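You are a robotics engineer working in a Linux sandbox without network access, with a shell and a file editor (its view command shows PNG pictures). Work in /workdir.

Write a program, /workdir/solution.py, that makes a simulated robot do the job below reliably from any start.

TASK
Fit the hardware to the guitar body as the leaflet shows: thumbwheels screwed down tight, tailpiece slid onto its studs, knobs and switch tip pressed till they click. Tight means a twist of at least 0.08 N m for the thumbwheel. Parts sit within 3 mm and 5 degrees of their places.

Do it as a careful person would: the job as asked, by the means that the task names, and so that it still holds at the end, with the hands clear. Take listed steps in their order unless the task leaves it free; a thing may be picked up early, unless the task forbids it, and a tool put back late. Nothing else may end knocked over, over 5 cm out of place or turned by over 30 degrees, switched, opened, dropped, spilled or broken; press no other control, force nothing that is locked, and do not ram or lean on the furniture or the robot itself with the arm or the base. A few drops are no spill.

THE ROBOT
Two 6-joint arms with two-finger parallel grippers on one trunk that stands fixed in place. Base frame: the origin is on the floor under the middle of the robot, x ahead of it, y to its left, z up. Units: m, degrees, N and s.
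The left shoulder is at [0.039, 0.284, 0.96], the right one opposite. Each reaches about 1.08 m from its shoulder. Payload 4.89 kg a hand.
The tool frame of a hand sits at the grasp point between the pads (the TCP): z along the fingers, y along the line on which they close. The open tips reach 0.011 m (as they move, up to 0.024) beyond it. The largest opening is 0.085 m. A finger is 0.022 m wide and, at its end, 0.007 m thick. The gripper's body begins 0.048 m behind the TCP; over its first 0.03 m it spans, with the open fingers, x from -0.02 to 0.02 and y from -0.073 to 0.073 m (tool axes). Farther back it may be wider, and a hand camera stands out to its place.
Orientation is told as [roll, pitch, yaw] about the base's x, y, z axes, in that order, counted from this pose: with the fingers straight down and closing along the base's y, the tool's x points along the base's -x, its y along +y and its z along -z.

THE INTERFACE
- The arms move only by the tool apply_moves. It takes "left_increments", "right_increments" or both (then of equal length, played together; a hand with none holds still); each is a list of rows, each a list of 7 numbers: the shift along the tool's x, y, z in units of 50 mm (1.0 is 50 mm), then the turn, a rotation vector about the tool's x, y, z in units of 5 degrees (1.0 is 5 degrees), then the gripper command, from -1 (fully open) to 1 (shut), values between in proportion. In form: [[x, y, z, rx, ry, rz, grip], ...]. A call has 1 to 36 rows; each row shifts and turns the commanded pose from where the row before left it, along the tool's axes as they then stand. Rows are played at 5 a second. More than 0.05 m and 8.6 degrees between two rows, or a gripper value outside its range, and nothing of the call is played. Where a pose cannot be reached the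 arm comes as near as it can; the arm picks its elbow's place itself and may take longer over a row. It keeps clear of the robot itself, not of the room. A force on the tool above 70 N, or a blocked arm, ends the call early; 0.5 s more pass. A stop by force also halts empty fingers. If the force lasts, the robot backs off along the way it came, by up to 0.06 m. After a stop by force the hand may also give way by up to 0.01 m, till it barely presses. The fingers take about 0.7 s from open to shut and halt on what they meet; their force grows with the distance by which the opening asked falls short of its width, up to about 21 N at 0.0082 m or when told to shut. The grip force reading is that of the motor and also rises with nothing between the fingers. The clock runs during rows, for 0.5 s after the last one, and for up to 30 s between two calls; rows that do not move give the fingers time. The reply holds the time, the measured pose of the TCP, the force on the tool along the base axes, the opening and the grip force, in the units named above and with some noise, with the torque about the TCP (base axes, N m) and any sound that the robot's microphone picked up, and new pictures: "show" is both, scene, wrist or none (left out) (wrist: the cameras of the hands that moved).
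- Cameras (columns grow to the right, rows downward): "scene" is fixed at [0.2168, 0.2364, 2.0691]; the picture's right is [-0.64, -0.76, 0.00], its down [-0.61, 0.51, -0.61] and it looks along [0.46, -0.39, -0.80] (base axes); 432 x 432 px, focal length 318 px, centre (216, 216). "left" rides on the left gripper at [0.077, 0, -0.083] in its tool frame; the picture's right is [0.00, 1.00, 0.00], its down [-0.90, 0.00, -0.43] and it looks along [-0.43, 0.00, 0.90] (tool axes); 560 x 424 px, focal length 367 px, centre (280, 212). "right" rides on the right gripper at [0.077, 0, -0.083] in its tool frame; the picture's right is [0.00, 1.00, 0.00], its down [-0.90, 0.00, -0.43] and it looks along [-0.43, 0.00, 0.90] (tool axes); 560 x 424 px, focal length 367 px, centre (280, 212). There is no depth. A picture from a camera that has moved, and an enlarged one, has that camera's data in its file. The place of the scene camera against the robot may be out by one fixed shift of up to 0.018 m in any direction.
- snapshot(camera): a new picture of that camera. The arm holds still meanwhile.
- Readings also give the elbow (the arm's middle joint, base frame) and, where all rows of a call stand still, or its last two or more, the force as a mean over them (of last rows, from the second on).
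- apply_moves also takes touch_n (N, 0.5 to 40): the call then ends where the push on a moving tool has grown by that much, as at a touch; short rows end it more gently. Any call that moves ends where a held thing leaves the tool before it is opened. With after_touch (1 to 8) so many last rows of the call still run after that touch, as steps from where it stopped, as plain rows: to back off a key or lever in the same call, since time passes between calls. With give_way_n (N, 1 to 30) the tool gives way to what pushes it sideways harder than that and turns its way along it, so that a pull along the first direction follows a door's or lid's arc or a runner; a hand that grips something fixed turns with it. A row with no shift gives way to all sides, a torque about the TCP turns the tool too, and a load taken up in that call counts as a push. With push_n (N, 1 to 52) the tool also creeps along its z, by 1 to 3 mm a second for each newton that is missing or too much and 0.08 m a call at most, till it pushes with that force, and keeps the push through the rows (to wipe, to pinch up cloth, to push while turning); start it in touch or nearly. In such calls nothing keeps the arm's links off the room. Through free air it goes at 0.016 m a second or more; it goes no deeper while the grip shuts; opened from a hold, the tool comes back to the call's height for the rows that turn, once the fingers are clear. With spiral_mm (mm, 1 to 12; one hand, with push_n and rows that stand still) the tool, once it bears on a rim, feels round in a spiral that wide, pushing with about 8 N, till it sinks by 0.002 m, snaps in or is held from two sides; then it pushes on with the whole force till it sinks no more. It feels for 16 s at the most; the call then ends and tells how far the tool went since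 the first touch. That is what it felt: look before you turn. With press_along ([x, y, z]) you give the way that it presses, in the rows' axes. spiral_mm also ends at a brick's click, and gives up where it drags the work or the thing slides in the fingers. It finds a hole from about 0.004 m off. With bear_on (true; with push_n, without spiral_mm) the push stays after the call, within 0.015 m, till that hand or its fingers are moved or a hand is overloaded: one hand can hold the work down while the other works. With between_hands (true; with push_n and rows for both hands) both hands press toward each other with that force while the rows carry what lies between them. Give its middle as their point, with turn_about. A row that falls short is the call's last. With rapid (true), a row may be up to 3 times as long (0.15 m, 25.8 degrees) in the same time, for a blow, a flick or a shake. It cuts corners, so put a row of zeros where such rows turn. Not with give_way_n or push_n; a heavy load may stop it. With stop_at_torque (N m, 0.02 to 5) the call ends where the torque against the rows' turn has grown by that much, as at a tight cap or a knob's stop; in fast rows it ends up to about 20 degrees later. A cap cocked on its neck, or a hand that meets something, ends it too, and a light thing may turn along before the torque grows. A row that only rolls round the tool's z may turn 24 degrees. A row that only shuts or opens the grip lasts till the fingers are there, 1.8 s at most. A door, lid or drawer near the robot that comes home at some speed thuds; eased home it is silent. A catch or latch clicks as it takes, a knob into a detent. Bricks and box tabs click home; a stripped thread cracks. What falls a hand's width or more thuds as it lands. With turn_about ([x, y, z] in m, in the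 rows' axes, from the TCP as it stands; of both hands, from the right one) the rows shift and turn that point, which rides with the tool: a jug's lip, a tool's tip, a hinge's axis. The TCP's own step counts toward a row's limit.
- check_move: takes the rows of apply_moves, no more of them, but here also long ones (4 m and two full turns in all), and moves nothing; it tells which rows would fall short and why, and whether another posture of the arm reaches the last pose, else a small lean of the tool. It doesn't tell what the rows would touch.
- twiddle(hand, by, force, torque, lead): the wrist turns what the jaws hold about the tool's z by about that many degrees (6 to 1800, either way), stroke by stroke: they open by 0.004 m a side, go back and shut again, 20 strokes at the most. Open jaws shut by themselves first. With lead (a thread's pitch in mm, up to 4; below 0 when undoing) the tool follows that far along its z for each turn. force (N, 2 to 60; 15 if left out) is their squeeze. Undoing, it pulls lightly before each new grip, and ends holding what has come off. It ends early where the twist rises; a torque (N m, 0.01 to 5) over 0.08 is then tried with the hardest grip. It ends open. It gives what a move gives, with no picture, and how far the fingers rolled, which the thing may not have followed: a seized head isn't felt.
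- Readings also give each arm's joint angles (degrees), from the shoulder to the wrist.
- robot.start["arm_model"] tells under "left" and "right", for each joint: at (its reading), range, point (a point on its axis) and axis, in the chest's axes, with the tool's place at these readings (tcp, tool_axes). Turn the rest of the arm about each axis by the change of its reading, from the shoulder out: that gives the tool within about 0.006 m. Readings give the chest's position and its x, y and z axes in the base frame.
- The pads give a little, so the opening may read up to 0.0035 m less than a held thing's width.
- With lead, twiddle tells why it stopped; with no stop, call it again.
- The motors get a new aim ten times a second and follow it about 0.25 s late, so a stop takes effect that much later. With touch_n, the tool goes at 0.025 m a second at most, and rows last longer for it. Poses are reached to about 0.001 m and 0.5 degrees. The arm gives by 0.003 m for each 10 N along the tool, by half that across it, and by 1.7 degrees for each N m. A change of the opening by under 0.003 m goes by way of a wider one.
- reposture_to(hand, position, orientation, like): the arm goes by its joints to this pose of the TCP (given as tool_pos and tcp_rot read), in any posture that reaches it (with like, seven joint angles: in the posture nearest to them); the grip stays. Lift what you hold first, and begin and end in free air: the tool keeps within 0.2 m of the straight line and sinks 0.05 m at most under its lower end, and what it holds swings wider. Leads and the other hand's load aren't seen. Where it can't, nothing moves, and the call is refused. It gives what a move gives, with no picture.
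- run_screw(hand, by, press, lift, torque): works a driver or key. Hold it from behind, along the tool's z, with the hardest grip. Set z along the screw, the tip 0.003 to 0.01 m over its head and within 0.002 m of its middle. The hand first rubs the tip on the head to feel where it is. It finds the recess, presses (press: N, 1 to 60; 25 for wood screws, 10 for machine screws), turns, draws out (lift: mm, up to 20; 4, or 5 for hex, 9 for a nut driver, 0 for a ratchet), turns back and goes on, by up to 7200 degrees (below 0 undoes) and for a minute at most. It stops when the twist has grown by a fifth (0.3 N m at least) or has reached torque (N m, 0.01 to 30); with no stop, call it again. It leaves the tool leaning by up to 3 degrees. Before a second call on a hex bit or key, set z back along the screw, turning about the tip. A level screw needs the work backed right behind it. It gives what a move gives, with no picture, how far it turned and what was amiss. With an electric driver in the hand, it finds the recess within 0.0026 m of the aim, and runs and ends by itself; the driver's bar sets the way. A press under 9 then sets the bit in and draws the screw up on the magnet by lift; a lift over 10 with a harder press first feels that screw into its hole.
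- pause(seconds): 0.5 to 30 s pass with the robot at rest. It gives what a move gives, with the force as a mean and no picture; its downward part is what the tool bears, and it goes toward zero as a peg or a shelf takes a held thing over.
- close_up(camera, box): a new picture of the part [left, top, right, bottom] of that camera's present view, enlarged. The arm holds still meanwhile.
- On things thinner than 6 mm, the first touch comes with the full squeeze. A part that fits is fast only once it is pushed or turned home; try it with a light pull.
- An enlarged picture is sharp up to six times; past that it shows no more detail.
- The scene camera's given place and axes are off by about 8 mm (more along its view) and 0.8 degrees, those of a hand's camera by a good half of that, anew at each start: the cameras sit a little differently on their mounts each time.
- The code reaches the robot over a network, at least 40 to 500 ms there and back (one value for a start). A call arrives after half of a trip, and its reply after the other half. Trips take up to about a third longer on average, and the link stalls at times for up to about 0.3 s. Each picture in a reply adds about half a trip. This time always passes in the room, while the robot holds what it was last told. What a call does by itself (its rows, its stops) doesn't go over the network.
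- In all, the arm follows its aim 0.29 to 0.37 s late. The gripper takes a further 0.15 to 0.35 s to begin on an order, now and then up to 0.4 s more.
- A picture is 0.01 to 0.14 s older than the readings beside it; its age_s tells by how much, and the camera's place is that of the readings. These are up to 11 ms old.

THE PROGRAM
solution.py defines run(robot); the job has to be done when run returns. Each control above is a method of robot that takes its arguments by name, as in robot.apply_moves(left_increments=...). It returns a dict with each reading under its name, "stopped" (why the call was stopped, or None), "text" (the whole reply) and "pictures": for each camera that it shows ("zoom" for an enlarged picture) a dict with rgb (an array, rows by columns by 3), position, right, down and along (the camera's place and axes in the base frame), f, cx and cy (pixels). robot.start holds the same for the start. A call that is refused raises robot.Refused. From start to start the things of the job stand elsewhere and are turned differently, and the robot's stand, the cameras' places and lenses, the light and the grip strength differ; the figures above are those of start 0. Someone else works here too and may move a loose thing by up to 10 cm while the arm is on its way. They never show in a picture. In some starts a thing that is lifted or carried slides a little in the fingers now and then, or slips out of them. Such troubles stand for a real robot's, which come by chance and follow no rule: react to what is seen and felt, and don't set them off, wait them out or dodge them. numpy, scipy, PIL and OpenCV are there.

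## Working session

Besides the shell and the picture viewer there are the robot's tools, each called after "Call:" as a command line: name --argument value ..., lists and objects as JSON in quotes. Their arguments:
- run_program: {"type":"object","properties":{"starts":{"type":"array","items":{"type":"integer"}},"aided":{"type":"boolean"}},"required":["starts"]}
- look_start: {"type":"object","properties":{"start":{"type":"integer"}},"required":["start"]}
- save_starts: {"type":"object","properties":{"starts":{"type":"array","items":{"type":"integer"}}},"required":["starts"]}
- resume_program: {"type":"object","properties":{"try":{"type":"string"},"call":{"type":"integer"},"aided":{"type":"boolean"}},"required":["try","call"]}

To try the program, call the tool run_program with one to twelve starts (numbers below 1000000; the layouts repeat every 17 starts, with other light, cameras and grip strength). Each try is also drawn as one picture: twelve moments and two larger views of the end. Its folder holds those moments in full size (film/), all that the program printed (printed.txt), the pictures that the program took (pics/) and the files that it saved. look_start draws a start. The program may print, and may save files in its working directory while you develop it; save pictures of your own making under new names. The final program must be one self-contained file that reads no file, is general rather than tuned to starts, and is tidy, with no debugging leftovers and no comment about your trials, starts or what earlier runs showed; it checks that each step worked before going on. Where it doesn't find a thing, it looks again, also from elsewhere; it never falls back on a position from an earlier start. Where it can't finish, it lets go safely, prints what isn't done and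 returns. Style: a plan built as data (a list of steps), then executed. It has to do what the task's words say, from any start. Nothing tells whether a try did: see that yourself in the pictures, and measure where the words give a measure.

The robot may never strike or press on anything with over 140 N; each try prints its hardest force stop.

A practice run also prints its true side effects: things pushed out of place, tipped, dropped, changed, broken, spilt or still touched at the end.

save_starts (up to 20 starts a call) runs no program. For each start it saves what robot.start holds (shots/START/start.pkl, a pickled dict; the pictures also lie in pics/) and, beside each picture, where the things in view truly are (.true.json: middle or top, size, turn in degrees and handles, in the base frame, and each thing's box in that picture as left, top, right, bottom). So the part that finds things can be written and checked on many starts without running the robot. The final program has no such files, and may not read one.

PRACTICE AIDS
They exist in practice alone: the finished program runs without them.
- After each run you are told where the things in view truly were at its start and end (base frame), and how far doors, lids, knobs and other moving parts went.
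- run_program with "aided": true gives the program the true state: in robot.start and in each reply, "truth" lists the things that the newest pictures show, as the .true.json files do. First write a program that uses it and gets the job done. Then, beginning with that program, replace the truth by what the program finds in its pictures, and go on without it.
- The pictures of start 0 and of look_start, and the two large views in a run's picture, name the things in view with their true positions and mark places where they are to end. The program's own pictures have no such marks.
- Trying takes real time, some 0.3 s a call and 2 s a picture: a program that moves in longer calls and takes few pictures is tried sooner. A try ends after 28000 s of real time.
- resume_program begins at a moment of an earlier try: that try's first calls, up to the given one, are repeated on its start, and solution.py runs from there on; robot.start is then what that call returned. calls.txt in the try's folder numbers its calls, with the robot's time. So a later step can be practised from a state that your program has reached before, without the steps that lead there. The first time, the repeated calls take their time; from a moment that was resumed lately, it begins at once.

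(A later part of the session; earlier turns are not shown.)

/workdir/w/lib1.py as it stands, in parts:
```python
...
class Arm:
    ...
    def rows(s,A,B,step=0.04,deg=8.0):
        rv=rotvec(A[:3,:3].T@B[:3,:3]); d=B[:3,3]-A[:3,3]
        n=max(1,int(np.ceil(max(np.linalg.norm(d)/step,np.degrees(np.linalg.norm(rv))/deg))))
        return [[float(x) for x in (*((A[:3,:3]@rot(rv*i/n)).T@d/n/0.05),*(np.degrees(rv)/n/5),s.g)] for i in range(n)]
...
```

Call:
run_program --starts '[68,69,70,72,74,76,78,80,81,82,83,84]'

```text
start 68: the program ran to its end; ended at 1600 s after 602 calls; force stops 0; side effects: none; picture: runs/023_start68/film.png
truly, at the start (base frame, m): cream pickup middle [0.721, 0.448, 0.767], turned 128.0 degrees; black pickup middle [0.694, 0.312, 0.753], turned -168.0 degrees; silver pickup middle [0.857, 0.344, 0.767], turned -112.0 degrees; saddle bridge middle [0.985, -0.287, 0.764], turned -136.0 degrees; tailpiece middle [0.702, -0.309, 0.747], turned -4.0 degrees; thumbwheel middle [0.755, -0.205, 0.765], turned -90.0 degrees; thumbwheel middle [0.755, -0.275, 0.765], turned -90.0 degrees; dome knob middle [0.791, -0.369, 0.749], turned -171.0 degrees; dome knob middle [0.821, -0.186, 0.763], turned 157.0 degrees; switch tip middle [0.733, -0.169, 0.763], turned -152.0 degrees
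truly, at the end (base frame, m): cream pickup middle [0.935, -0.04, 0.795], turned -91.0 degrees; black pickup middle [0.935, 0.008, 0.795], turned -90.0 degrees; silver pickup middle [0.935, 0.056, 0.795], turned -90.0 degrees; saddle bridge middle [0.934, 0.118, 0.814], turned -90.0 degrees; tailpiece middle [0.935, 0.168, 0.804], turned -90.0 degrees; thumbwheel middle [0.898, 0.118, 0.804], turned -60.0 degrees; thumbwheel middle [0.972, 0.118, 0.804], turned -45.0 degrees; dome knob middle [0.837, 0.2, 0.809], turned 109.0 degrees; dome knob middle [0.83, 0.135, 0.809], turned -113.0 degrees; switch tip middle [1.025, -0.06, 0.812], turned -64.0 degrees
near thumbwheel: bears a twist of 0.15 N m
far thumbwheel: bears a twist of 0.14 N m
bridge: the bridge has moved
All the hardware is fitted.

start 69: the program ran to its end; ended at 1363 s after 533 calls; force stops 0; side effects: none; picture: runs/023_start69/film.png
truly, at the start (base frame, m): cream pickup middle [0.731, 0.399, 0.753], turned -135.0 degrees; black pickup middle [0.641, 0.22, 0.753], turned -177.0 degrees; silver pickup middle [0.773, 0.258, 0.767], turned -28.0 degrees; saddle bridge middle [0.917, -0.387, 0.761], turned 112.0 degrees; tailpiece middle [0.862, -0.461, 0.749], turned -80.0 degrees; thumbwheel middle [0.705, -0.305, 0.765], turned -90.0 degrees; thumbwheel middle [0.705, -0.375, 0.765], turned -90.0 degrees; dome knob middle [0.926, -0.299, 0.763], turned 20.0 degrees; dome knob middle [0.765, -0.331, 0.763], turned 18.0 degrees; switch tip middle [0.685, -0.133, 0.763], turned -76.0 degrees
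truly, at the end (base frame, m): cream pickup middle [0.884, -0.14, 0.795], turned -90.0 degrees; black pickup middle [0.883, -0.091, 0.795], turned -90.0 degrees; silver pickup middle [0.884, -0.043, 0.795], turned 90.0 degrees; saddle bridge middle [0.883, 0.018, 0.814], turned 91.0 degrees; tailpiece middle [0.883, 0.068, 0.804], turned -90.0 degrees; thumbwheel middle [0.847, 0.018, 0.804], turned -30.0 degrees; thumbwheel middle [0.921, 0.019, 0.804], turned -14.0 degrees; dome knob middle [0.778, 0.035, 0.809], turned 97.0 degrees; dome knob middle [0.785, 0.1, 0.809], turned 93.0 degrees; switch tip middle [0.974, -0.159, 0.812], turned 0.0 degrees
near thumbwheel: bears a twist of 0.21 N m
far thumbwheel: bears a twist of 0.23 N m
All the hardware is fitted.

start 70: the program ran to its end; ended at 1773 s after 701 calls; force stops 0; side effects: none; picture: runs/023_start70/film.png
truly, at the start (base frame, m): cream pickup middle [0.802, 0.366, 0.767], turned -78.0 degrees; black pickup middle [0.69, 0.452, 0.767], turned -4.0 degrees; silver pickup middle [0.653, 0.284, 0.762], turned 161.0 degrees; saddle bridge middle [0.786, -0.27, 0.761], turned 180.0 degrees; tailpiece middle [0.98, -0.25, 0.761], turned 7.0 degrees; thumbwheel middle [0.705, -0.205, 0.765], turned -90.0 degrees; thumbwheel middle [0.705, -0.275, 0.765], turned -90.0 degrees; dome knob middle [0.653, -0.344, 0.749], turned -93.0 degrees; dome knob middle [0.676, -0.08, 0.763], turned -148.0 degrees; switch tip middle [0.687, 0.093, 0.763], turned -120.0 degrees; blue kit board middle [0.855, 0.06, 0.753], turned -90.0 degrees
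truly, at the end (base frame, m): cream pickup middle [0.885, -0.039, 0.795], turned -90.0 degrees; black pickup middle [0.885, 0.008, 0.795], turned 90.0 degrees; silver pickup middle [0.885, 0.056, 0.795], turned -90.0 degrees; saddle bridge middle [0.885, 0.118, 0.814], turned 90.0 degrees; tailpiece middle [0.885, 0.168, 0.804], turned -90.0 degrees; thumbwheel middle [0.848, 0.118, 0.804], turned -46.0 degrees; dome knob middle [0.787, 0.2, 0.809], turned 13.0 degrees; switch tip middle [0.975, -0.06, 0.812], turned -29.0 degrees
near thumbwheel: bears a twist of 0.17 N m
far thumbwheel: bears a twist of 0.24 N m
bridge: the bridge slipped out
bridge: the bridge is not where it was
silver pickup: the pickup has moved
silver pickup: the pickup is not where it was
black pickup: the pickup slipped out
second knob: the knob has moved
second knob: the knob is not where it was
All the hardware is fitted.

start 72: the program ran to its end; ended at 1584 s after 540 calls; force stops 0; side effects: none; picture: runs/023_start72/film.png
truly, at the start (base frame, m): cream pickup middle [0.807, 0.26, 0.767], turned 87.0 degrees; black pickup middle [0.782, 0.374, 0.753], turned 92.0 degrees; silver pickup middle [0.685, 0.216, 0.767], turned -153.0 degrees; saddle bridge middle [0.809, -0.323, 0.761], turned 52.0 degrees; tailpiece middle [0.651, -0.31, 0.749], turned -20.0 degrees; thumbwheel middle [0.705, -0.305, 0.765], turned -90.0 degrees; thumbwheel middle [0.705, -0.375, 0.765], turned -90.0 degrees; dome knob middle [0.676, -0.21, 0.763], turned 6.0 degrees; dome knob middle [0.959, -0.395, 0.763], turned -105.0 degrees; switch tip middle [0.652, -0.404, 0.749], turned 131.0 degrees
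truly, at the end (base frame, m): cream pickup middle [0.884, -0.139, 0.795], turned 89.0 degrees; black pickup middle [0.884, -0.091, 0.795], turned 90.0 degrees; silver pickup middle [0.884, -0.044, 0.795], turned 90.0 degrees; saddle bridge middle [0.883, 0.018, 0.814], turned 90.0 degrees; tailpiece middle [0.884, 0.068, 0.804], turned -90.0 degrees; thumbwheel middle [0.847, 0.019, 0.804], turned -29.0 degrees; thumbwheel middle [0.921, 0.019, 0.804], turned -28.0 degrees; dome knob middle [0.779, 0.036, 0.809], turned 66.0 degrees; dome knob middle [0.786, 0.101, 0.809], turned -27.0 degrees
near thumbwheel: bears a twist of 0.19 N m
far thumbwheel: bears a twist of 0.18 N m
All the hardware is fitted.

start 74: the program ran to its end; ended at 1369 s after 544 calls; force stops 0; side effects: none; picture: runs/023_start74/film.png
truly, at the start (base frame, m): cream pickup middle [0.633, 0.199, 0.767], turned 28.0 degrees; black pickup middle [0.661, 0.495, 0.753], turned -112.0 degrees; silver pickup middle [0.778, 0.422, 0.767], turned -152.0 degrees; saddle bridge middle [0.84, -0.178, 0.761], turned -89.0 degrees; tailpiece middle [0.759, -0.328, 0.761], turned 178.0 degrees; thumbwheel middle [0.655, -0.205, 0.765], turned -90.0 degrees; thumbwheel middle [0.655, -0.275, 0.765], turned -90.0 degrees; dome knob middle [0.645, -0.161, 0.763], turned 57.0 degrees; dome knob middle [0.655, -0.015, 0.763], turned 88.0 degrees; switch tip middle [0.819, -0.323, 0.763], turned -70.0 degrees
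truly, at the end (base frame, m): cream pickup middle [0.835, -0.04, 0.795], turned 90.0 degrees; black pickup middle [0.835, 0.009, 0.795], turned -90.0 degrees; silver pickup middle [0.835, 0.057, 0.795], turned -90.0 degrees; saddle bridge middle [0.835, 0.118, 0.814], turned -90.0 degrees; tailpiece middle [0.836, 0.168, 0.804], turned -90.0 degrees; thumbwheel middle [0.798, 0.118, 0.804], turned -44.0 degrees; thumbwheel middle [0.872, 0.118, 0.804], turned -30.0 degrees; dome knob middle [0.737, 0.2, 0.809], turned 116.0 degrees; dome knob middle [0.73, 0.135, 0.809], turned 150.0 degrees; switch tip middle [0.925, -0.06, 0.812], turned 3.0 degrees
near thumbwheel: bears a twist of 0.16 N m
far thumbwheel: bears a twist of 0.16 N m
All the hardware is fitted.

start 76: the program ran to its end; ended at 2184 s after 861 calls; force stops 0; side effects: none; picture: runs/023_start76/film.png
truly, at the start (base frame, m): cream pickup middle [0.795, 0.264, 0.767], turned 80.0 degrees; black pickup middle [0.621, 0.19, 0.767], turned 159.0 degrees; silver pickup middle [0.695, 0.458, 0.753], turned -1.0 degrees; saddle bridge middle [0.905, -0.331, 0.761], turned 29.0 degrees; tailpiece middle [0.765, -0.408, 0.757], turned 177.0 degrees; thumbwheel middle [0.655, -0.255, 0.765], turned -90.0 degrees; thumbwheel middle [0.655, -0.325, 0.765], turned -90.0 degrees; dome knob middle [0.599, -0.031, 0.749], turned 66.0 degrees; dome knob middle [0.689, -0.367, 0.763], turned -70.0 degrees; switch tip middle [0.647, -0.401, 0.749], turned -99.0 degrees
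truly, at the end (base frame, m): cream pickup middle [0.835, -0.09, 0.795], turned 90.0 degrees; black pickup middle [0.836, -0.042, 0.795], turned -91.0 degrees; silver pickup middle [0.836, 0.005, 0.795], turned 90.0 degrees; saddle bridge middle [0.835, 0.067, 0.814], turned 90.0 degrees; tailpiece middle [0.836, 0.117, 0.804], turned -90.0 degrees; thumbwheel middle [0.799, 0.068, 0.804], turned -15.0 degrees; thumbwheel middle [0.873, 0.068, 0.804], turned 1.0 degrees; dome knob middle [0.738, 0.15, 0.809], turned -9.0 degrees
near thumbwheel: bears a twist of 0.15 N m
far thumbwheel: bears a twist of 0.17 N m
second knob: the knob slipped out
second knob: the knob is not where it was
All the hardware is fitted.

start 78: the program ran to its end; ended at 1486 s after 529 calls; force stops 0; side effects: none; picture: runs/023_start78/film.png
truly, at the start (base frame, m): cream pickup middle [0.755, 0.254, 0.767], turned -84.0 degrees; black pickup middle [0.649, 0.116, 0.753], turned -174.0 degrees; silver pickup middle [0.781, 0.327, 0.767], turned -54.0 degrees; saddle bridge middle [0.916, -0.383, 0.766], turned -124.0 degrees; tailpiece middle [0.648, -0.341, 0.747], turned -8.0 degrees; thumbwheel middle [0.705, -0.305, 0.765], turned -90.0 degrees
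truly, at the end (base frame, m): cream pickup middle [0.884, -0.14, 0.795], turned -90.0 degrees; black pickup middle [0.885, -0.092, 0.795], turned -90.0 degrees; silver pickup middle [0.885, -0.043, 0.795], turned 90.0 degrees; saddle bridge middle [0.884, 0.017, 0.814], turned -90.0 degrees; tailpiece middle [0.884, 0.068, 0.804], turned -90.0 degrees; thumbwheel middle [0.848, 0.018, 0.804], turned -32.0 degrees; thumbwheel middle [0.922, 0.018, 0.804], turned -16.0 degrees; dome knob middle [0.786, 0.1, 0.809], turned -45.0 degrees; dome knob middle [0.78, 0.035, 0.809], turned -12.0 degrees
near thumbwheel: bears a twist of 0.17 N m
far thumbwheel: bears a twist of 0.19 N m
All the hardware is fitted.

start 80: the program ran to its end; ended at 1437 s after 541 calls; force stops 0; side effects: none; picture: runs/023_start80/film.png
truly, at the start (base frame, m): cream pickup middle [0.769, 0.362, 0.767], turned 75.0 degrees; black pickup middle [0.692, 0.46, 0.766], turned 10.0 degrees; silver pickup middle [0.58, 0.356, 0.755], turned -7.0 degrees; saddle bridge middle [0.792, -0.29, 0.761], turned -95.0 degrees; tailpiece middle [0.708, -0.364, 0.747], turned -108.0 degrees; thumbwheel middle [0.655, -0.205, 0.765], turned -90.0 degrees; thumbwheel middle [0.655, -0.275, 0.765], turned -90.0 degrees; dome knob middle [0.907, -0.192, 0.763], turned 125.0 degrees; dome knob middle [0.598, -0.156, 0.749], turned 143.0 degrees; switch tip middle [0.599, -0.076, 0.749], turned -134.0 degrees; guitar body middle [0.835, 0.065, 0.786], turned -90.0 degrees; blue kit board middle [0.805, 0.06, 0.753], turned -90.0 degrees
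truly, at the end (base frame, m): cream pickup middle [0.836, -0.04, 0.795], turned 90.0 degrees; black pickup middle [0.836, 0.009, 0.795], turned 90.0 degrees; silver pickup middle [0.835, 0.055, 0.795], turned -90.0 degrees; saddle bridge middle [0.834, 0.119, 0.814], turned -90.0 degrees; tailpiece middle [0.835, 0.168, 0.804], turned -90.0 degrees; thumbwheel middle [0.798, 0.118, 0.804], turned -44.0 degrees; thumbwheel middle [0.872, 0.118, 0.804], turned -30.0 degrees; dome knob middle [0.737, 0.2, 0.809], turned -143.0 degrees; dome knob middle [0.73, 0.135, 0.809], turned 175.0 degrees; switch tip middle [0.925, -0.06, 0.812], turned -119.0 degrees
near thumbwheel: bears a twist of 0.23 N m
far thumbwheel: bears a twist of 0.15 N m
black pickup: the pickup has moved
All the hardware is fitted.

start 81: the program ran to its end; ended at 2418 s after 1015 calls; force stops 0; side effects: none; picture: runs/023_start81/film.png
truly, at the start (base frame, m): cream pickup middle [0.628, 0.375, 0.767], turned -57.0 degrees; black pickup middle [0.781, 0.3, 0.767], turned -141.0 degrees; silver pickup middle [0.642, 0.269, 0.767], turned -74.0 degrees; saddle bridge middle [0.809, -0.287, 0.767], turned -166.0 degrees; tailpiece middle [0.766, -0.398, 0.757], turned 66.0 degrees; thumbwheel middle [0.655, -0.255, 0.765], turned -90.0 degrees; thumbwheel middle [0.655, -0.325, 0.765], turned -90.0 degrees; dome knob middle [0.622, -0.412, 0.749], turned -21.0 degrees; dome knob middle [0.876, -0.298, 0.763], turned -153.0 degrees; switch tip middle [0.606, -0.331, 0.749], turned 161.0 degrees; guitar body middle [0.835, 0.015, 0.786], turned -90.0 degrees; blue kit board middle [0.805, 0.01, 0.753], turned -90.0 degrees
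truly, at the end (base frame, m): cream pickup middle [0.836, -0.09, 0.795], turned 90.0 degrees; black pickup middle [0.835, -0.042, 0.795], turned -90.0 degrees; silver pickup middle [0.835, 0.006, 0.795], turned -90.0 degrees; saddle bridge middle [0.835, 0.068, 0.814], turned 90.0 degrees; tailpiece middle [0.835, 0.118, 0.804], turned -90.0 degrees; thumbwheel middle [0.798, 0.068, 0.804], turned -15.0 degrees; thumbwheel middle [0.872, 0.068, 0.804], turned -2.0 degrees; dome knob middle [0.737, 0.15, 0.809], turned 68.0 degrees; dome knob middle [0.73, 0.085, 0.809], turned -81.0 degrees
near thumbwheel: bears a twist of 0.15 N m
far thumbwheel: bears a twist of 0.20 N m
bridge: the bridge slipped out
bridge: the bridge is not where it was
bridge: the fingers missed the bridge
bridge: the fingers missed the bridge
bridge: the bridge slipped out
bridge: the right hand did not get there (stopped in row 1 (right hand): the held thing left the tool; the commanded pose is now the measured one)
bridge: the fingers missed the bridge
bridge: the fingers missed the bridge
All the hardware is fitted.

start 82: the program ran to its end; ended at 1359 s after 549 calls; force stops 0; side effects: none; picture: runs/023_start82/film.png
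truly, at the start (base frame, m): cream pickup middle [0.779, 0.293, 0.767], turned 69.0 degrees; black pickup middle [0.808, 0.402, 0.767], turned -31.0 degrees; silver pickup middle [0.665, 0.226, 0.766], turned -111.0 degrees; saddle bridge middle [0.892, -0.331, 0.765], turned -108.0 degrees; tailpiece middle [0.733, -0.41, 0.749], turned 105.0 degrees; thumbwheel middle [0.705, -0.255, 0.765], turned -90.0 degrees; thumbwheel middle [0.705, -0.325, 0.765], turned -90.0 degrees; dome knob middle [0.691, 0.017, 0.763], turned -99.0 degrees; dome knob middle [0.648, -0.286, 0.749], turned -166.0 degrees; guitar body middle [0.885, 0.015, 0.786], turned -90.0 degrees
truly, at the end (base frame, m): cream pickup middle [0.885, -0.09, 0.795], turned 90.0 degrees; black pickup middle [0.885, -0.042, 0.795], turned 90.0 degrees; silver pickup middle [0.885, 0.006, 0.795], turned -90.0 degrees; saddle bridge middle [0.885, 0.069, 0.814], turned -90.0 degrees; tailpiece middle [0.885, 0.118, 0.804], turned -90.0 degrees; thumbwheel middle [0.848, 0.068, 0.804], turned 15.0 degrees; thumbwheel middle [0.922, 0.068, 0.804], turned 12.0 degrees; dome knob middle [0.78, 0.085, 0.809], turned -56.0 degrees; dome knob middle [0.787, 0.15, 0.809], turned 104.0 degrees
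near thumbwheel: bears a twist of 0.16 N m
far thumbwheel: bears a twist of 0.19 N m
silver pickup: the pickup has moved
All the hardware is fitted.

start 83: the program ran to its end; ended at 1362 s after 570 calls; force stops 0; side effects: none; picture: runs/023_start83/film.png
truly, at the start (base frame, m): cream pickup middle [0.832, 0.277, 0.767], turned 58.0 degrees; black pickup middle [0.673, 0.315, 0.764], turned -164.0 degrees; silver pickup middle [0.654, 0.088, 0.762], turned 154.0 degrees; saddle bridge middle [0.939, -0.399, 0.764], turned 93.0 degrees; tailpiece middle [0.803, -0.474, 0.761], turned -76.0 degrees; thumbwheel middle [0.705, -0.355, 0.765], turned -90.0 degrees; thumbwheel middle [0.705, -0.425, 0.765], turned -90.0 degrees; dome knob middle [0.691, -0.122, 0.763], turned -112.0 degrees; dome knob middle [0.819, -0.412, 0.763], turned -74.0 degrees; switch tip middle [0.656, -0.506, 0.749], turned -19.0 degrees; guitar body middle [0.885, -0.085, 0.786], turned -90.0 degrees
truly, at the end (base frame, m): silver pickup middle [0.885, -0.094, 0.795], turned -90.0 degrees; dome knob middle [0.779, -0.016, 0.809], turned -51.0 degrees; dome knob middle [0.786, 0.05, 0.809], turned -2.0 degrees
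near thumbwheel: bears a twist of 0.15 N m
far thumbwheel: bears a twist of 0.15 N m
All the hardware is fitted.

start 84: the program ran to its end; ended at 1580 s after 626 calls; force stops 0; side effects: none; picture: runs/023_start84/film.png
truly, at the start (base frame, m): cream pickup middle [0.73, 0.363, 0.767], turned -90.0 degrees; black pickup middle [0.8, 0.482, 0.753], turned 80.0 degrees; silver pickup middle [0.637, 0.232, 0.755], turned 5.0 degrees; saddle bridge middle [0.967, -0.274, 0.761], turned 90.0 degrees; tailpiece middle [0.884, -0.344, 0.758], turned -55.0 degrees; thumbwheel middle [0.705, -0.205, 0.765], turned -90.0 degrees; thumbwheel middle [0.705, -0.275, 0.765], turned -90.0 degrees; dome knob middle [0.706, 0.089, 0.763], turned -106.0 degrees; dome knob middle [0.634, -0.073, 0.749], turned -176.0 degrees; switch tip middle [0.92, -0.202, 0.763], turned 140.0 degrees; guitar body middle [0.885, 0.065, 0.786], turned -90.0 degrees; blue kit board middle [0.855, 0.06, 0.753], turned -90.0 degrees
truly, at the end (base frame, m): cream pickup middle [0.884, -0.04, 0.795], turned -90.0 degrees; black pickup middle [0.884, 0.008, 0.795], turned 90.0 degrees; silver pickup middle [0.884, 0.056, 0.795], turned -90.0 degrees; saddle bridge middle [0.884, 0.118, 0.814], turned 89.0 degrees; tailpiece middle [0.884, 0.168, 0.804], turned -90.0 degrees; thumbwheel middle [0.847, 0.118, 0.804], turned -45.0 degrees; thumbwheel middle [0.921, 0.118, 0.804], turned -30.0 degrees; dome knob middle [0.779, 0.135, 0.809], turned -57.0 degrees; dome knob middle [0.786, 0.2, 0.809], turned -128.0 degrees; switch tip middle [0.974, -0.06, 0.812], turned 95.0 degrees
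near thumbwheel: bears a twist of 0.19 N m
far thumbwheel: bears a twist of 0.21 N m
tailpiece: the tailpiece has moved
tailpiece: the tailpiece has moved
tailpiece: the tailpiece is not where it was
All the hardware is fitted.
```

```bash
cd /workdir; cmp solution.py runs/023_start83/solution.py && echo same; ls runs/023_start83 runs/023_start83/film; ls runs/023_start83/pics | tail -8
```

```text
same
runs/023_start83:
calls.txt
film
film.png
pics
printed.txt
solution.py

runs/023_start83/film:
00_0s.png
01_46s.png
02_73s.png
03_117s.png
04_219s.png
05_341s.png
06_427s.png
07_596s.png
08_824s.png
09_1084s.png
10_1202s.png
11_1362s.png
616_right.json
616_right.png
618_right.json
618_right.png
620_right.json
620_right.png
622_right.json
622_right.png
```

View /workdir/runs/023_start83/film.png

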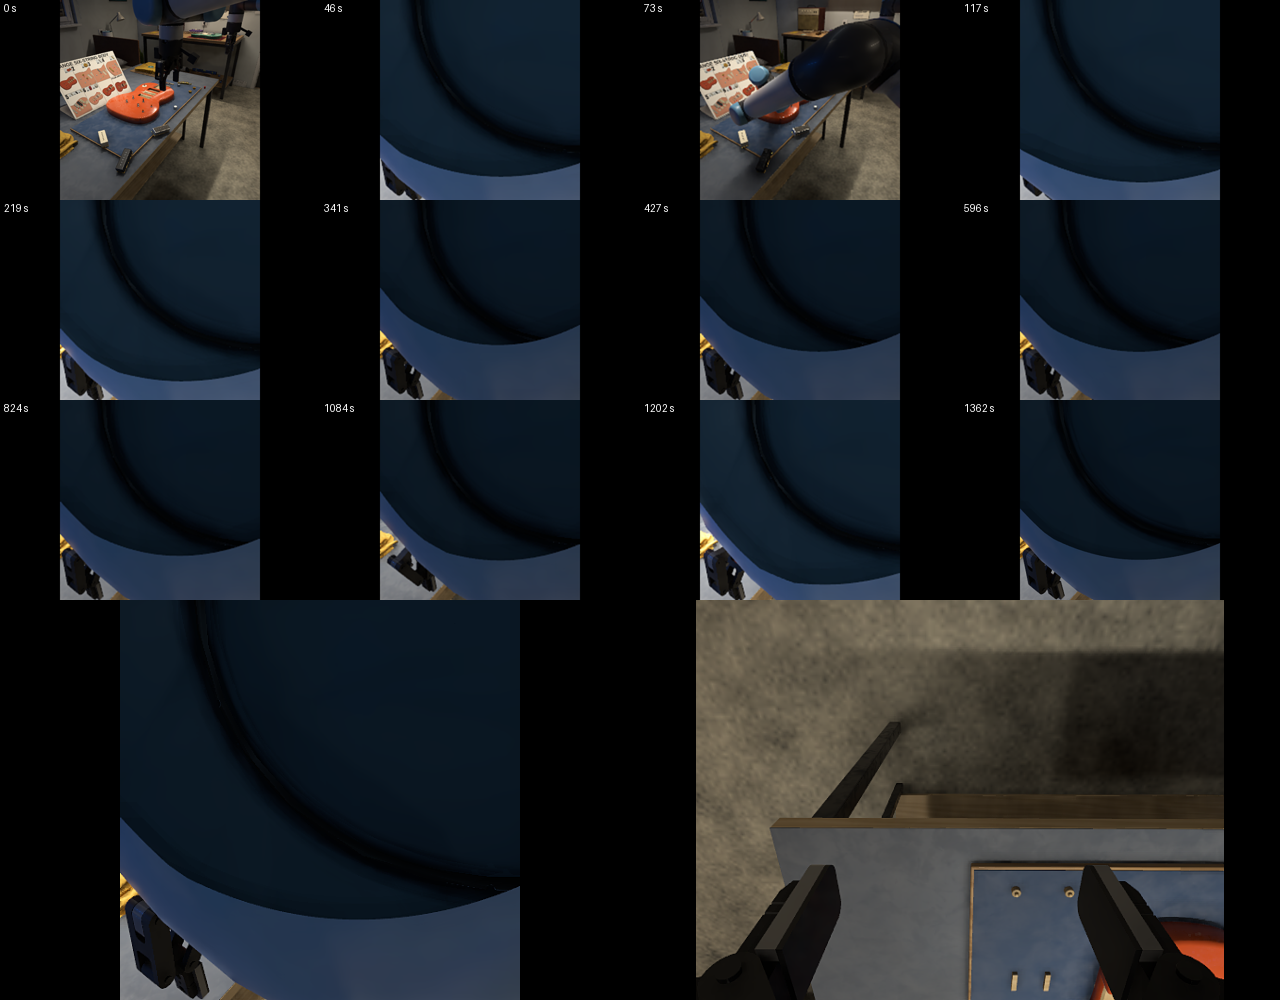

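```bash
cd /workdir; cat > w/fin.py <<'EOF'
import sys,glob,cv2,numpy as np
run=sys.argv[1]; starts=sys.argv[3:]; rows=[]
for s in starts:
    fs=sorted(glob.glob(f'/workdir/runs/{run}_start{s}/pics/*.png'),key=lambda f:int(f.split('/')[-1].split('_')[0]))[-4:]
    ims=[cv2.resize(cv2.imread(f),(476,360)) for f in (fs[0],fs[2],fs[3])]
    ims=[np.clip(255*(i/255.)**0.7,0,255).astype(np.uint8) for i in ims]
    r=np.hstack(ims); cv2.putText(r,s,(5,25),0,0.9,(0,255,0),2); rows.append(r)
cv2.imwrite(sys.argv[2],np.vstack(rows))
EOF
python w/fin.py 023 w/f1.png 70 72 76 78; python w/fin.py 023 w/f2.png 81 82 83; for s in 76 81; do ls runs/023_start$s/pics/*.png | wc -l; done
```

```text
293
303
```

View /workdir/w/f1.png

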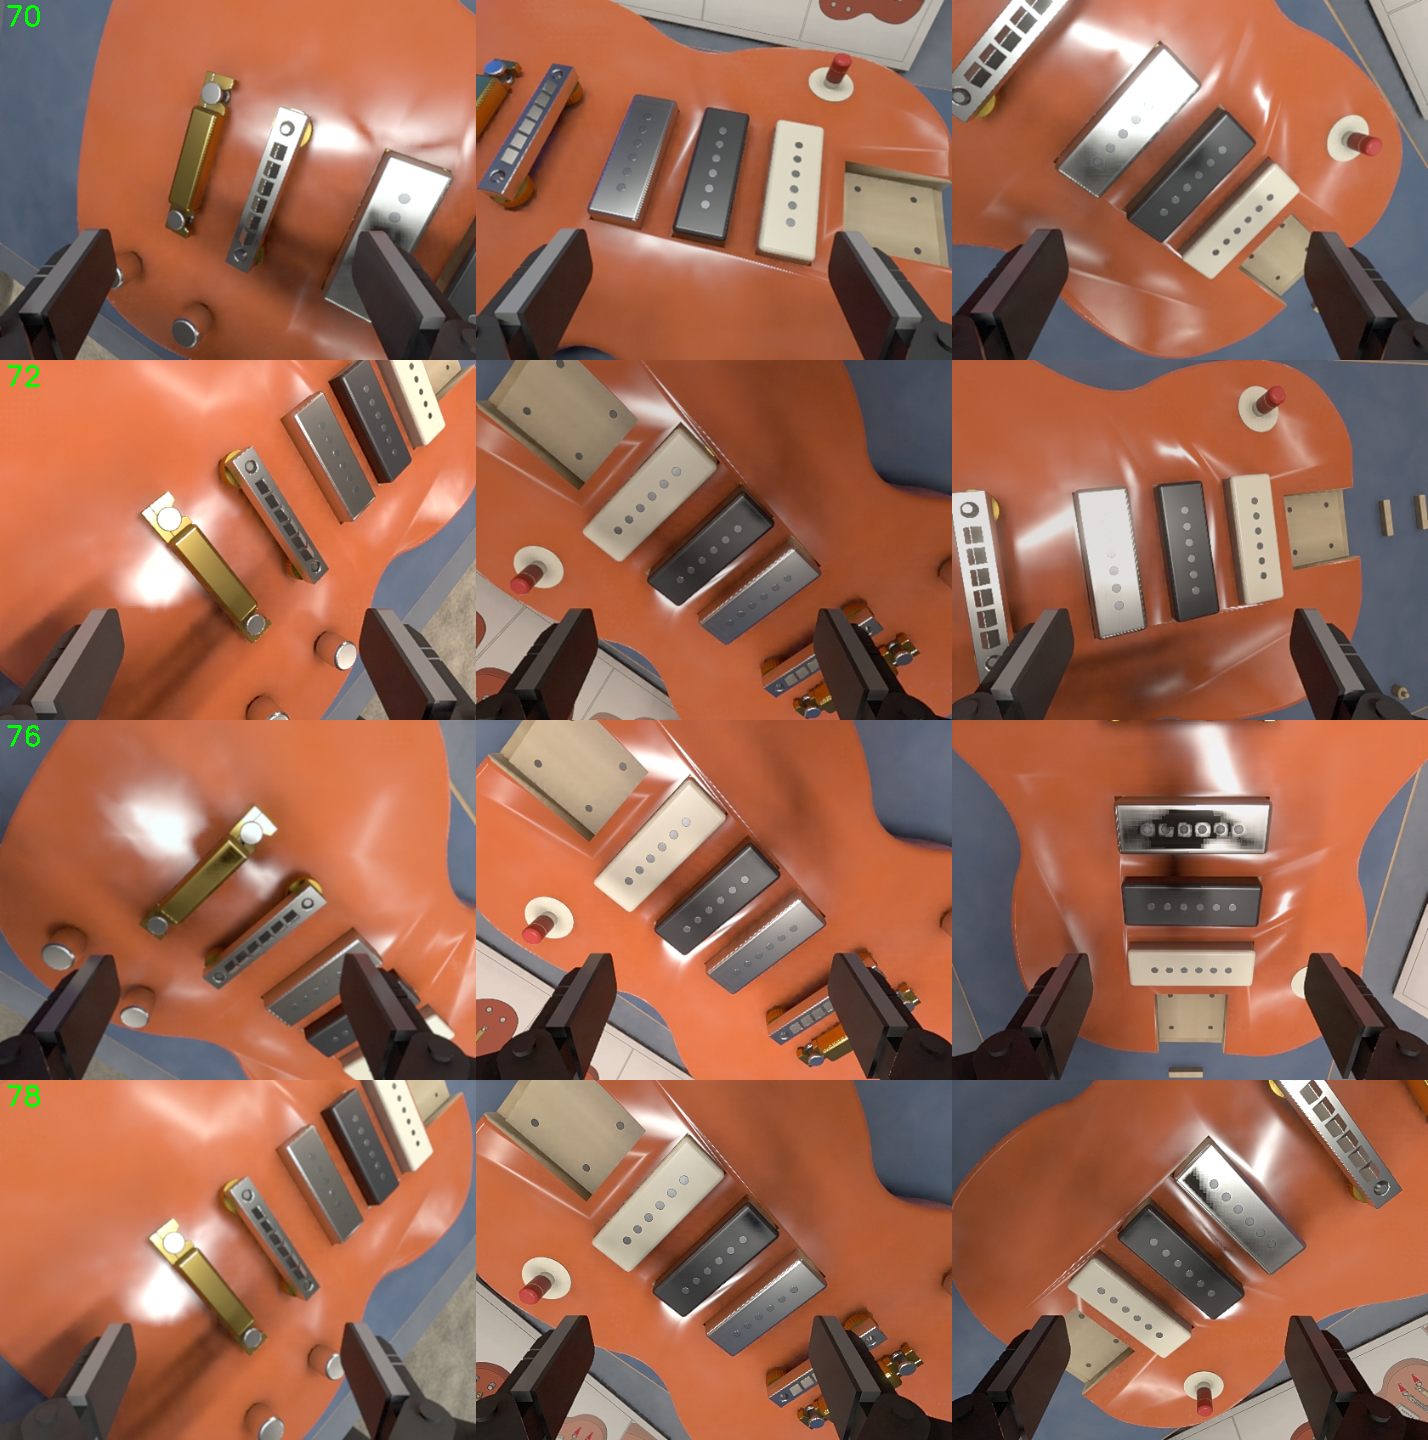

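View /workdir/w/f2.png

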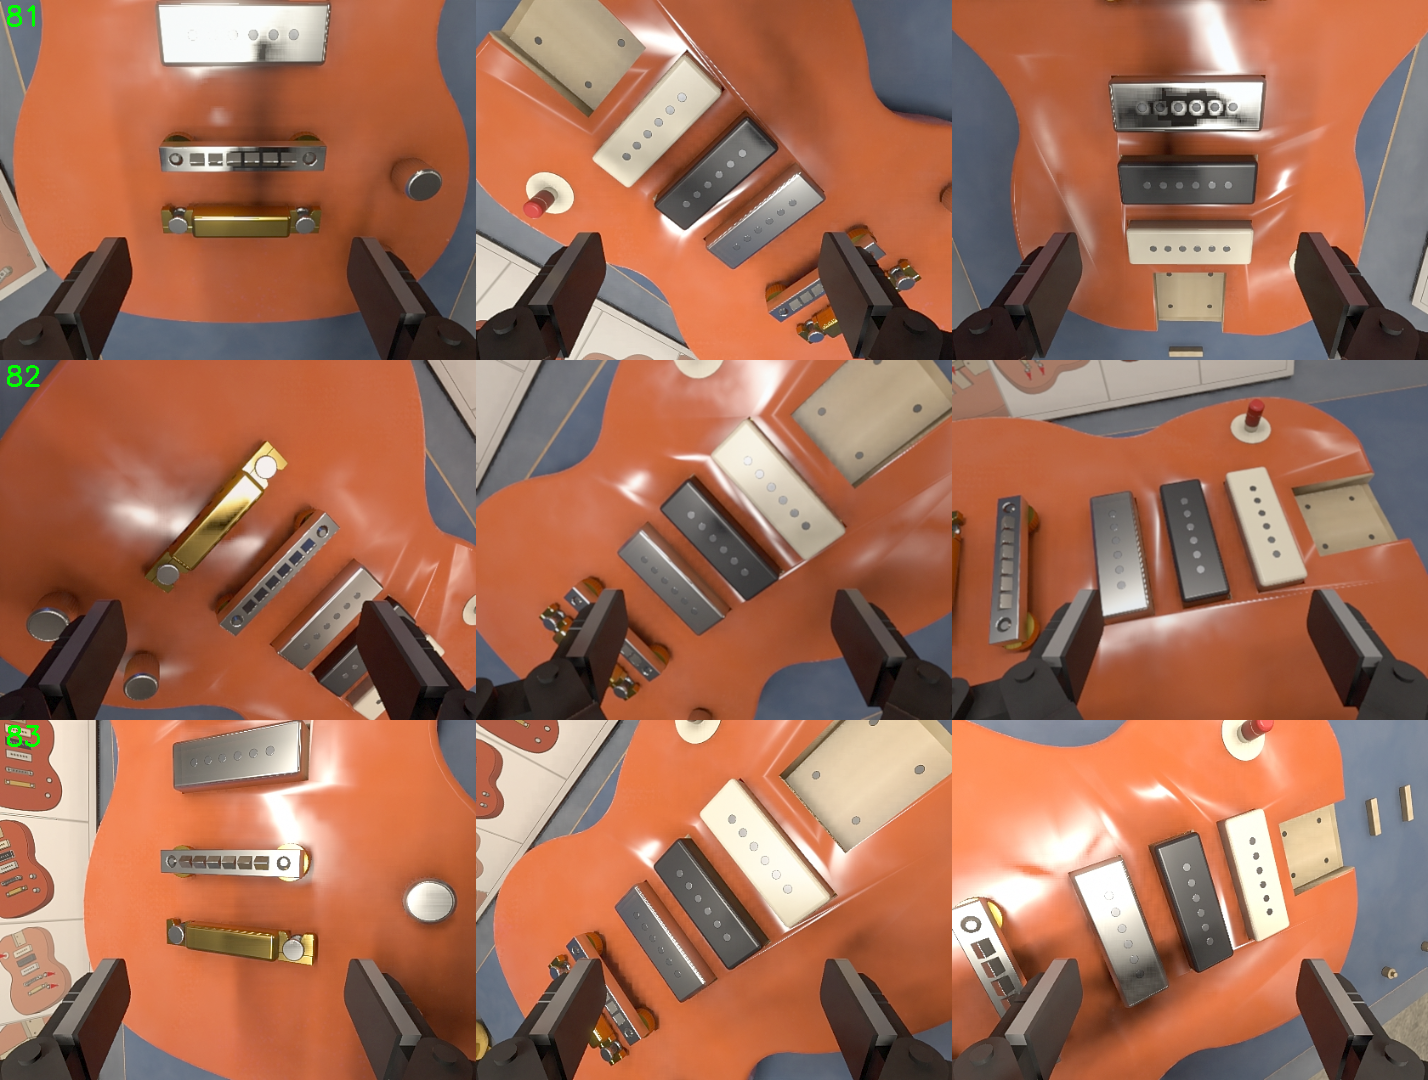

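Call:
run_program --starts '[71,73,75,77,79]'

```text
start 71: the program ran to its end; ended at 1391 s after 609 calls; force stops 0; side effects: none; picture: runs/024_start71/film.png
truly, at the start (base frame, m): cream pickup middle [0.621, 0.374, 0.767], turned 55.0 degrees; black pickup middle [0.728, 0.476, 0.762], turned -131.0 degrees; silver pickup middle [0.785, 0.357, 0.767], turned -112.0 degrees; saddle bridge middle [0.887, -0.234, 0.761], turned 131.0 degrees; tailpiece middle [0.589, -0.04, 0.747], turned 179.0 degrees; thumbwheel middle [0.655, -0.205, 0.765], turned -90.0 degrees; thumbwheel middle [0.655, -0.275, 0.765], turned -90.0 degrees; dome knob middle [0.593, -0.337, 0.749], turned -44.0 degrees; dome knob middle [0.651, -0.359, 0.75], turned -5.0 degrees; switch tip middle [0.582, -0.297, 0.749], turned 135.0 degrees
truly, at the end (base frame, m): cream pickup middle [0.836, -0.04, 0.795], turned 90.0 degrees; black pickup middle [0.836, 0.009, 0.795], turned -90.0 degrees; silver pickup middle [0.835, 0.056, 0.795], turned -90.0 degrees; saddle bridge middle [0.836, 0.118, 0.814], turned 90.0 degrees; tailpiece middle [0.835, 0.168, 0.804], turned -90.0 degrees; thumbwheel middle [0.798, 0.118, 0.804], turned -44.0 degrees; thumbwheel middle [0.872, 0.118, 0.804], turned -29.0 degrees; switch tip middle [0.925, -0.06, 0.812], turned -150.0 degrees
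near thumbwheel: bears a twist of 0.16 N m
far thumbwheel: bears a twist of 0.18 N m
second knob: the knob has moved
second knob: the knob is not where it was
All the hardware is fitted.

start 73: the program ran to its end; ended at 1372 s after 565 calls; force stops 0; side effects: none; picture: runs/024_start73/film.png
truly, at the start (base frame, m): cream pickup middle [0.654, 0.527, 0.762], turned -36.0 degrees; black pickup middle [0.812, 0.382, 0.767], turned -101.0 degrees; silver pickup middle [0.755, 0.495, 0.767], turned 18.0 degrees; saddle bridge middle [0.85, -0.153, 0.761], turned -92.0 degrees; tailpiece middle [0.597, -0.27, 0.749], turned -173.0 degrees; thumbwheel middle [0.655, -0.155, 0.765], turned -90.0 degrees; thumbwheel middle [0.655, -0.225, 0.765], turned -90.0 degrees; dome knob middle [0.715, -0.298, 0.749], turned 75.0 degrees; dome knob middle [0.677, -0.271, 0.763], turned 100.0 degrees; switch tip middle [0.584, 0.025, 0.749], turned -127.0 degrees; guitar body middle [0.835, 0.115, 0.786], turned -90.0 degrees; blue kit board middle [0.805, 0.11, 0.753], turned -90.0 degrees; yellow t-shirt middle [0.95, 0.644, 0.775], its own corners (two of the hem, then the upper outer ends) [[0.945, 0.563, 0.742], [0.927, 0.639, 0.741], [1.048, 0.66, 0.741], [0.877, 0.583, 0.743]], the middle of its top edge [1.002, 0.736, 0.742], 17% lying open
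truly, at the end (base frame, m): cream pickup middle [0.835, 0.01, 0.795], turned -90.0 degrees; black pickup middle [0.835, 0.059, 0.795], turned -90.0 degrees; silver pickup middle [0.835, 0.106, 0.795], turned 90.0 degrees; saddle bridge middle [0.834, 0.167, 0.814], turned -90.0 degrees; tailpiece middle [0.835, 0.218, 0.804], turned -90.0 degrees; thumbwheel middle [0.798, 0.168, 0.804], turned -30.0 degrees; thumbwheel middle [0.872, 0.168, 0.804], turned -29.0 degrees; dome knob middle [0.737, 0.25, 0.809], turned -177.0 degrees; dome knob middle [0.73, 0.185, 0.809], turned 176.0 degrees; switch tip middle [0.925, -0.01, 0.812], turned -126.0 degrees
near thumbwheel: bears a twist of 0.15 N m
far thumbwheel: bears a twist of 0.14 N m
switch tip: the switch tip has moved
switch tip: the switch tip is not where it was
switch tip: the fingers met something at the switch tip
All the hardware is fitted.

start 75: the program ran to its end; ended at 1582 s after 568 calls; force stops 0; side effects: none; picture: runs/024_start75/film.png
truly, at the start (base frame, m): cream pickup middle [0.598, 0.466, 0.753], turned 167.0 degrees; black pickup middle [0.721, 0.391, 0.767], turned -96.0 degrees; silver pickup middle [0.683, 0.523, 0.753], turned -113.0 degrees; saddle bridge middle [0.898, -0.27, 0.761], turned 122.0 degrees; tailpiece middle [0.787, -0.319, 0.761], turned 10.0 degrees; thumbwheel middle [0.655, -0.205, 0.765], turned -90.0 degrees; thumbwheel middle [0.655, -0.275, 0.765], turned -90.0 degrees; dome knob middle [0.639, 0.096, 0.763], turned -162.0 degrees; dome knob middle [0.641, -0.359, 0.749], turned 18.0 degrees; switch tip middle [0.609, -0.273, 0.746], turned -88.0 degrees; guitar body middle [0.835, 0.065, 0.786], turned -90.0 degrees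; blue kit board middle [0.805, 0.06, 0.753], turned -90.0 degrees
truly, at the end (base frame, m): cream pickup middle [0.835, -0.04, 0.795], turned -89.0 degrees; black pickup middle [0.835, 0.007, 0.795], turned -90.0 degrees; silver pickup middle [0.835, 0.055, 0.795], turned -90.0 degrees; saddle bridge middle [0.835, 0.118, 0.814], turned 89.0 degrees; tailpiece middle [0.835, 0.168, 0.804], turned -90.0 degrees; thumbwheel middle [0.798, 0.118, 0.804], turned -45.0 degrees; thumbwheel middle [0.872, 0.118, 0.804], turned -30.0 degrees; dome knob middle [0.737, 0.2, 0.809], turned 112.0 degrees; switch tip middle [0.925, -0.06, 0.812], turned -169.0 degrees
near thumbwheel: bears a twist of 0.20 N m
far thumbwheel: bears a twist of 0.14 N m
first knob: the knob has moved
first knob: the knob is not where it was
All the hardware is fitted.

start 77: the program ran to its end; ended at 1778 s after 675 calls; force stops 0; side effects: none; picture: runs/024_start77/film.png
truly, at the start (base frame, m): cream pickup middle [0.775, 0.286, 0.767], turned -176.0 degrees; black pickup middle [0.699, 0.41, 0.753], turned 3.0 degrees; silver pickup middle [0.624, 0.106, 0.767], turned 19.0 degrees; saddle bridge middle [0.894, -0.394, 0.761], turned -9.0 degrees; tailpiece middle [0.617, -0.135, 0.761], turned 59.0 degrees; thumbwheel middle [0.655, -0.305, 0.765], turned -90.0 degrees; thumbwheel middle [0.655, -0.375, 0.765], turned -90.0 degrees; dome knob middle [0.674, -0.456, 0.75], turned -176.0 degrees; dome knob middle [0.874, -0.315, 0.763], turned 67.0 degrees; switch tip middle [0.592, -0.295, 0.749], turned -50.0 degrees
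truly, at the end (base frame, m): cream pickup middle [0.835, -0.14, 0.795], turned -90.0 degrees; black pickup middle [0.835, -0.092, 0.795], turned 90.0 degrees; silver pickup middle [0.835, -0.043, 0.795], turned 90.0 degrees; saddle bridge middle [0.835, 0.018, 0.814], turned 90.0 degrees; tailpiece middle [0.835, 0.068, 0.804], turned -90.0 degrees; thumbwheel middle [0.798, 0.018, 0.804], turned -15.0 degrees; thumbwheel middle [0.872, 0.018, 0.804], turned 0.0 degrees; dome knob middle [0.737, 0.1, 0.809], turned -19.0 degrees; dome knob middle [0.73, 0.035, 0.809], turned 141.0 degrees
near thumbwheel: bears a twist of 0.14 N m
far thumbwheel: bears a twist of 0.23 N m
tailpiece: the tailpiece has moved
cream pickup: the pickup has moved
cream pickup: the pickup is not where it was
cream pickup: the pickup slipped out
cream pickup: the pickup is not where it was
second knob: the knob slipped out
second knob: the knob is not where it was
All the hardware is fitted.

start 79: the program ran to its end; ended at 1647 s after 635 calls; force stops 0; side effects: none; picture: runs/024_start79/film.png
truly, at the start (base frame, m): cream pickup middle [0.644, 0.197, 0.753], turned -7.0 degrees; black pickup middle [0.711, 0.404, 0.753], turned -7.0 degrees; silver pickup middle [0.754, 0.244, 0.767], turned 51.0 degrees; saddle bridge middle [0.908, -0.312, 0.764], turned 179.0 degrees; tailpiece middle [0.847, -0.44, 0.76], turned -151.0 degrees; thumbwheel middle [0.705, -0.305, 0.765], turned -90.0 degrees; thumbwheel middle [0.705, -0.375, 0.765], turned -90.0 degrees; dome knob middle [0.651, -0.01, 0.749], turned 64.0 degrees; dome knob middle [0.678, -0.198, 0.763], turned -54.0 degrees; switch tip middle [0.648, -0.398, 0.749], turned 83.0 degrees
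truly, at the end (base frame, m): cream pickup middle [0.885, -0.14, 0.795], turned 91.0 degrees; black pickup middle [0.886, -0.091, 0.795], turned 90.0 degrees; silver pickup middle [0.885, -0.044, 0.795], turned 90.0 degrees; saddle bridge middle [0.885, 0.018, 0.814], turned -90.0 degrees; tailpiece middle [0.885, 0.068, 0.804], turned -90.0 degrees; thumbwheel middle [0.848, 0.018, 0.804], turned -29.0 degrees; thumbwheel middle [0.922, 0.018, 0.804], turned -14.0 degrees; dome knob middle [0.78, 0.035, 0.809], turned 81.0 degrees; dome knob middle [0.787, 0.1, 0.809], turned -11.0 degrees
truly, parts that move: white gift box inner wall turns from 90 (shut) to 0 (open) degrees: -0 at the start, -0 to -0 on the way, -0 at the end
near thumbwheel: bears a twist of 0.17 N m
far thumbwheel: bears a twist of 0.14 N m
bridge: the bridge has moved
tailpiece: the tailpiece has moved
All the hardware is fitted.
```

```bash
cd /workdir; python - <<'EOF'
import glob,cv2,numpy as np
fs=sorted(glob.glob('runs/023_start81/pics/*.png'),key=lambda f:int(f.split('/')[-1].split('_')[0]))
print(len(fs))
sel=fs[92:232:2]
ims=[]
for f in sel:
    i=cv2.resize(cv2.imread(f),(160,121)); i=np.clip(255*(i/255.)**0.7,0,255).astype(np.uint8)
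    cv2.putText(i,f.split('/')[-1].split('_')[0],(2,12),0,0.45,(0,255,0),1); ims.append(i)
cv2.imwrite('w/f3.png',np.vstack([np.hstack(ims[k:k+10]) for k in range(0,70,10)]))
EOF
```

```text
303
```

View /workdir/w/f3.png

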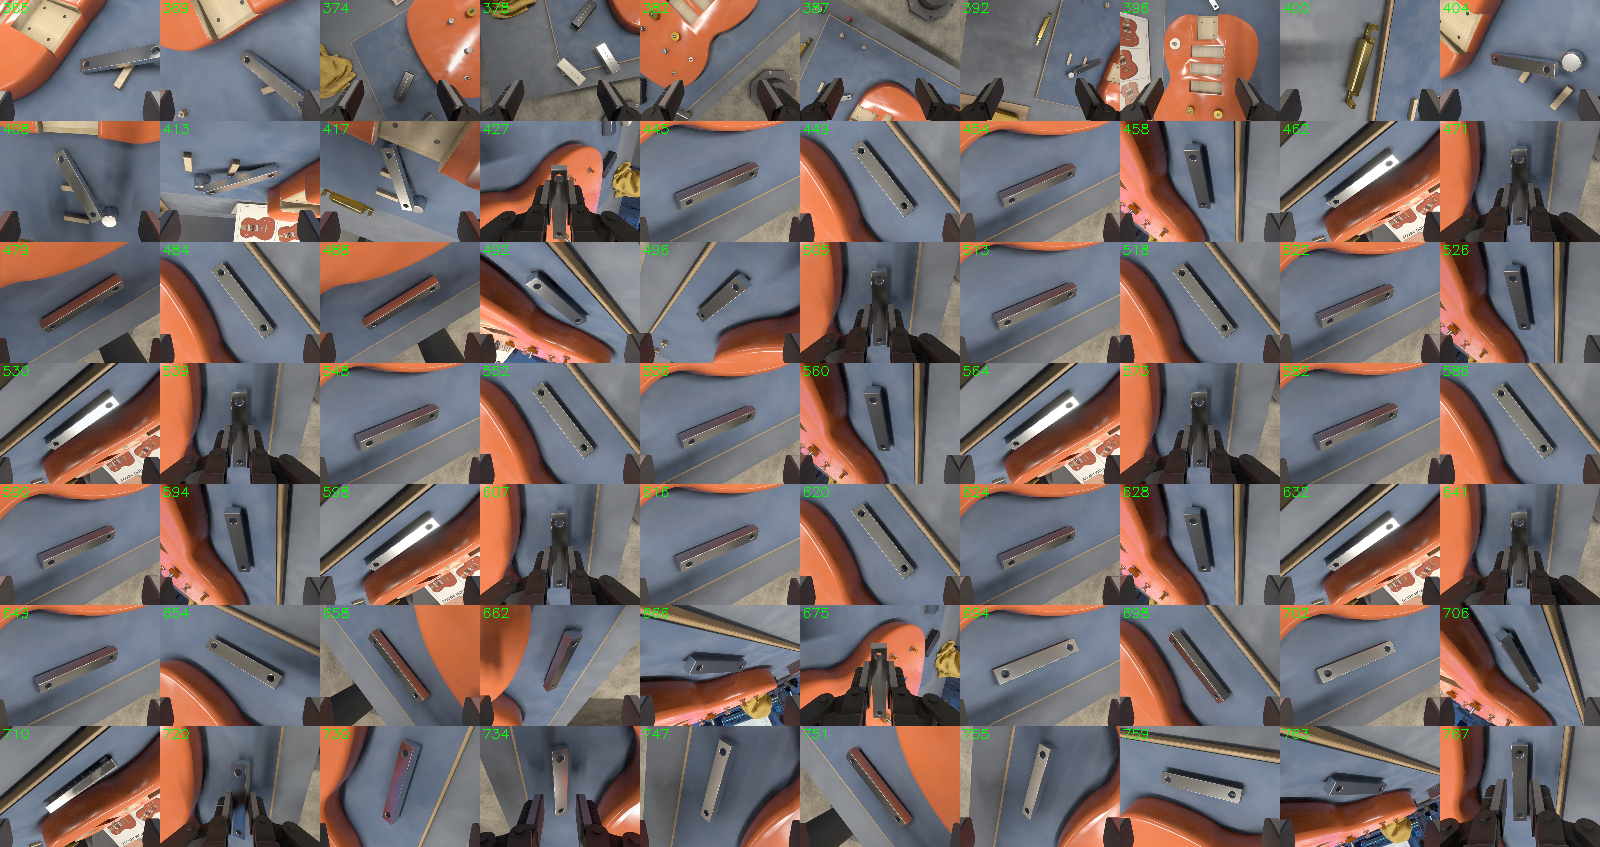

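```bash
cd /workdir; python - <<'EOF'
import glob,cv2,numpy as np
fs=sorted(glob.glob('runs/023_start81/pics/*.png'),key=lambda f:int(f.split('/')[-1].split('_')[0]))
n=lambda f:int(f.split('/')[-1].split('_')[0])
sel=[f for f in fs if 417<=n(f)<=481][:20]
ims=[]
for f in sel:
    i=cv2.resize(cv2.imread(f),(320,242)); i=np.clip(255*(i/255.)**0.7,0,255).astype(np.uint8)
    cv2.putText(i,f.split('/')[-1][:-4],(2,14),0,0.5,(0,255,0),1); ims.append(i)
ims+=[ims[0]*0]*(20-len(ims))
cv2.imwrite('w/f3.png',np.vstack([np.hstack(ims[k:k+5]) for k in range(0,20,5)]))
print([f.split('/')[-1] for f in sel])
EOF
cat runs/023_start81/pics/445_*.json; sed -n '300,320p' runs/023_start81/calls.txt | tr '\n' ';'
```

```text
['417_zoom.png', '420_zoom.png', '427_zoom.png', '443_zoom.png', '445_zoom.png', '447_zoom.png', '449_zoom.png', '451_zoom.png', '454_zoom.png', '456_zoom.png', '458_zoom.png', '460_zoom.png', '462_zoom.png', '464_zoom.png', '471_zoom.png', '477_zoom.png', '479_zoom.png', '481_zoom.png']
{"position": [0.7391, 0.0395, 0.9297], "right": [-0.2082, -0.8407, 0.5], "down": [-0.9065, 0.3579, 0.2242], "along": [-0.3674, -0.4065, -0.8365], "f": 717.7, "cx": 281.8, "cy": 215.2, "age_s": 0.052}300 856.6 s close_up;301 864.7 s apply_moves;302 864.8 s close_up;303 871.9 s apply_moves;304 875.7 s apply_moves;305 875.8 s close_up;306 876.9 s apply_moves;307 878.2 s apply_moves;308 879.6 s apply_moves;309 880.6 s apply_moves;310 881.8 s apply_moves;311 884.0 s apply_moves;312 886.2 s apply_moves;313 886.3 s close_up;314 890.7 s apply_moves;315 890.9 s close_up;316 893.9 s apply_moves;317 894.0 s close_up;318 899.3 s apply_moves;319 899.4 s close_up;320 902.6 s apply_moves;
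```

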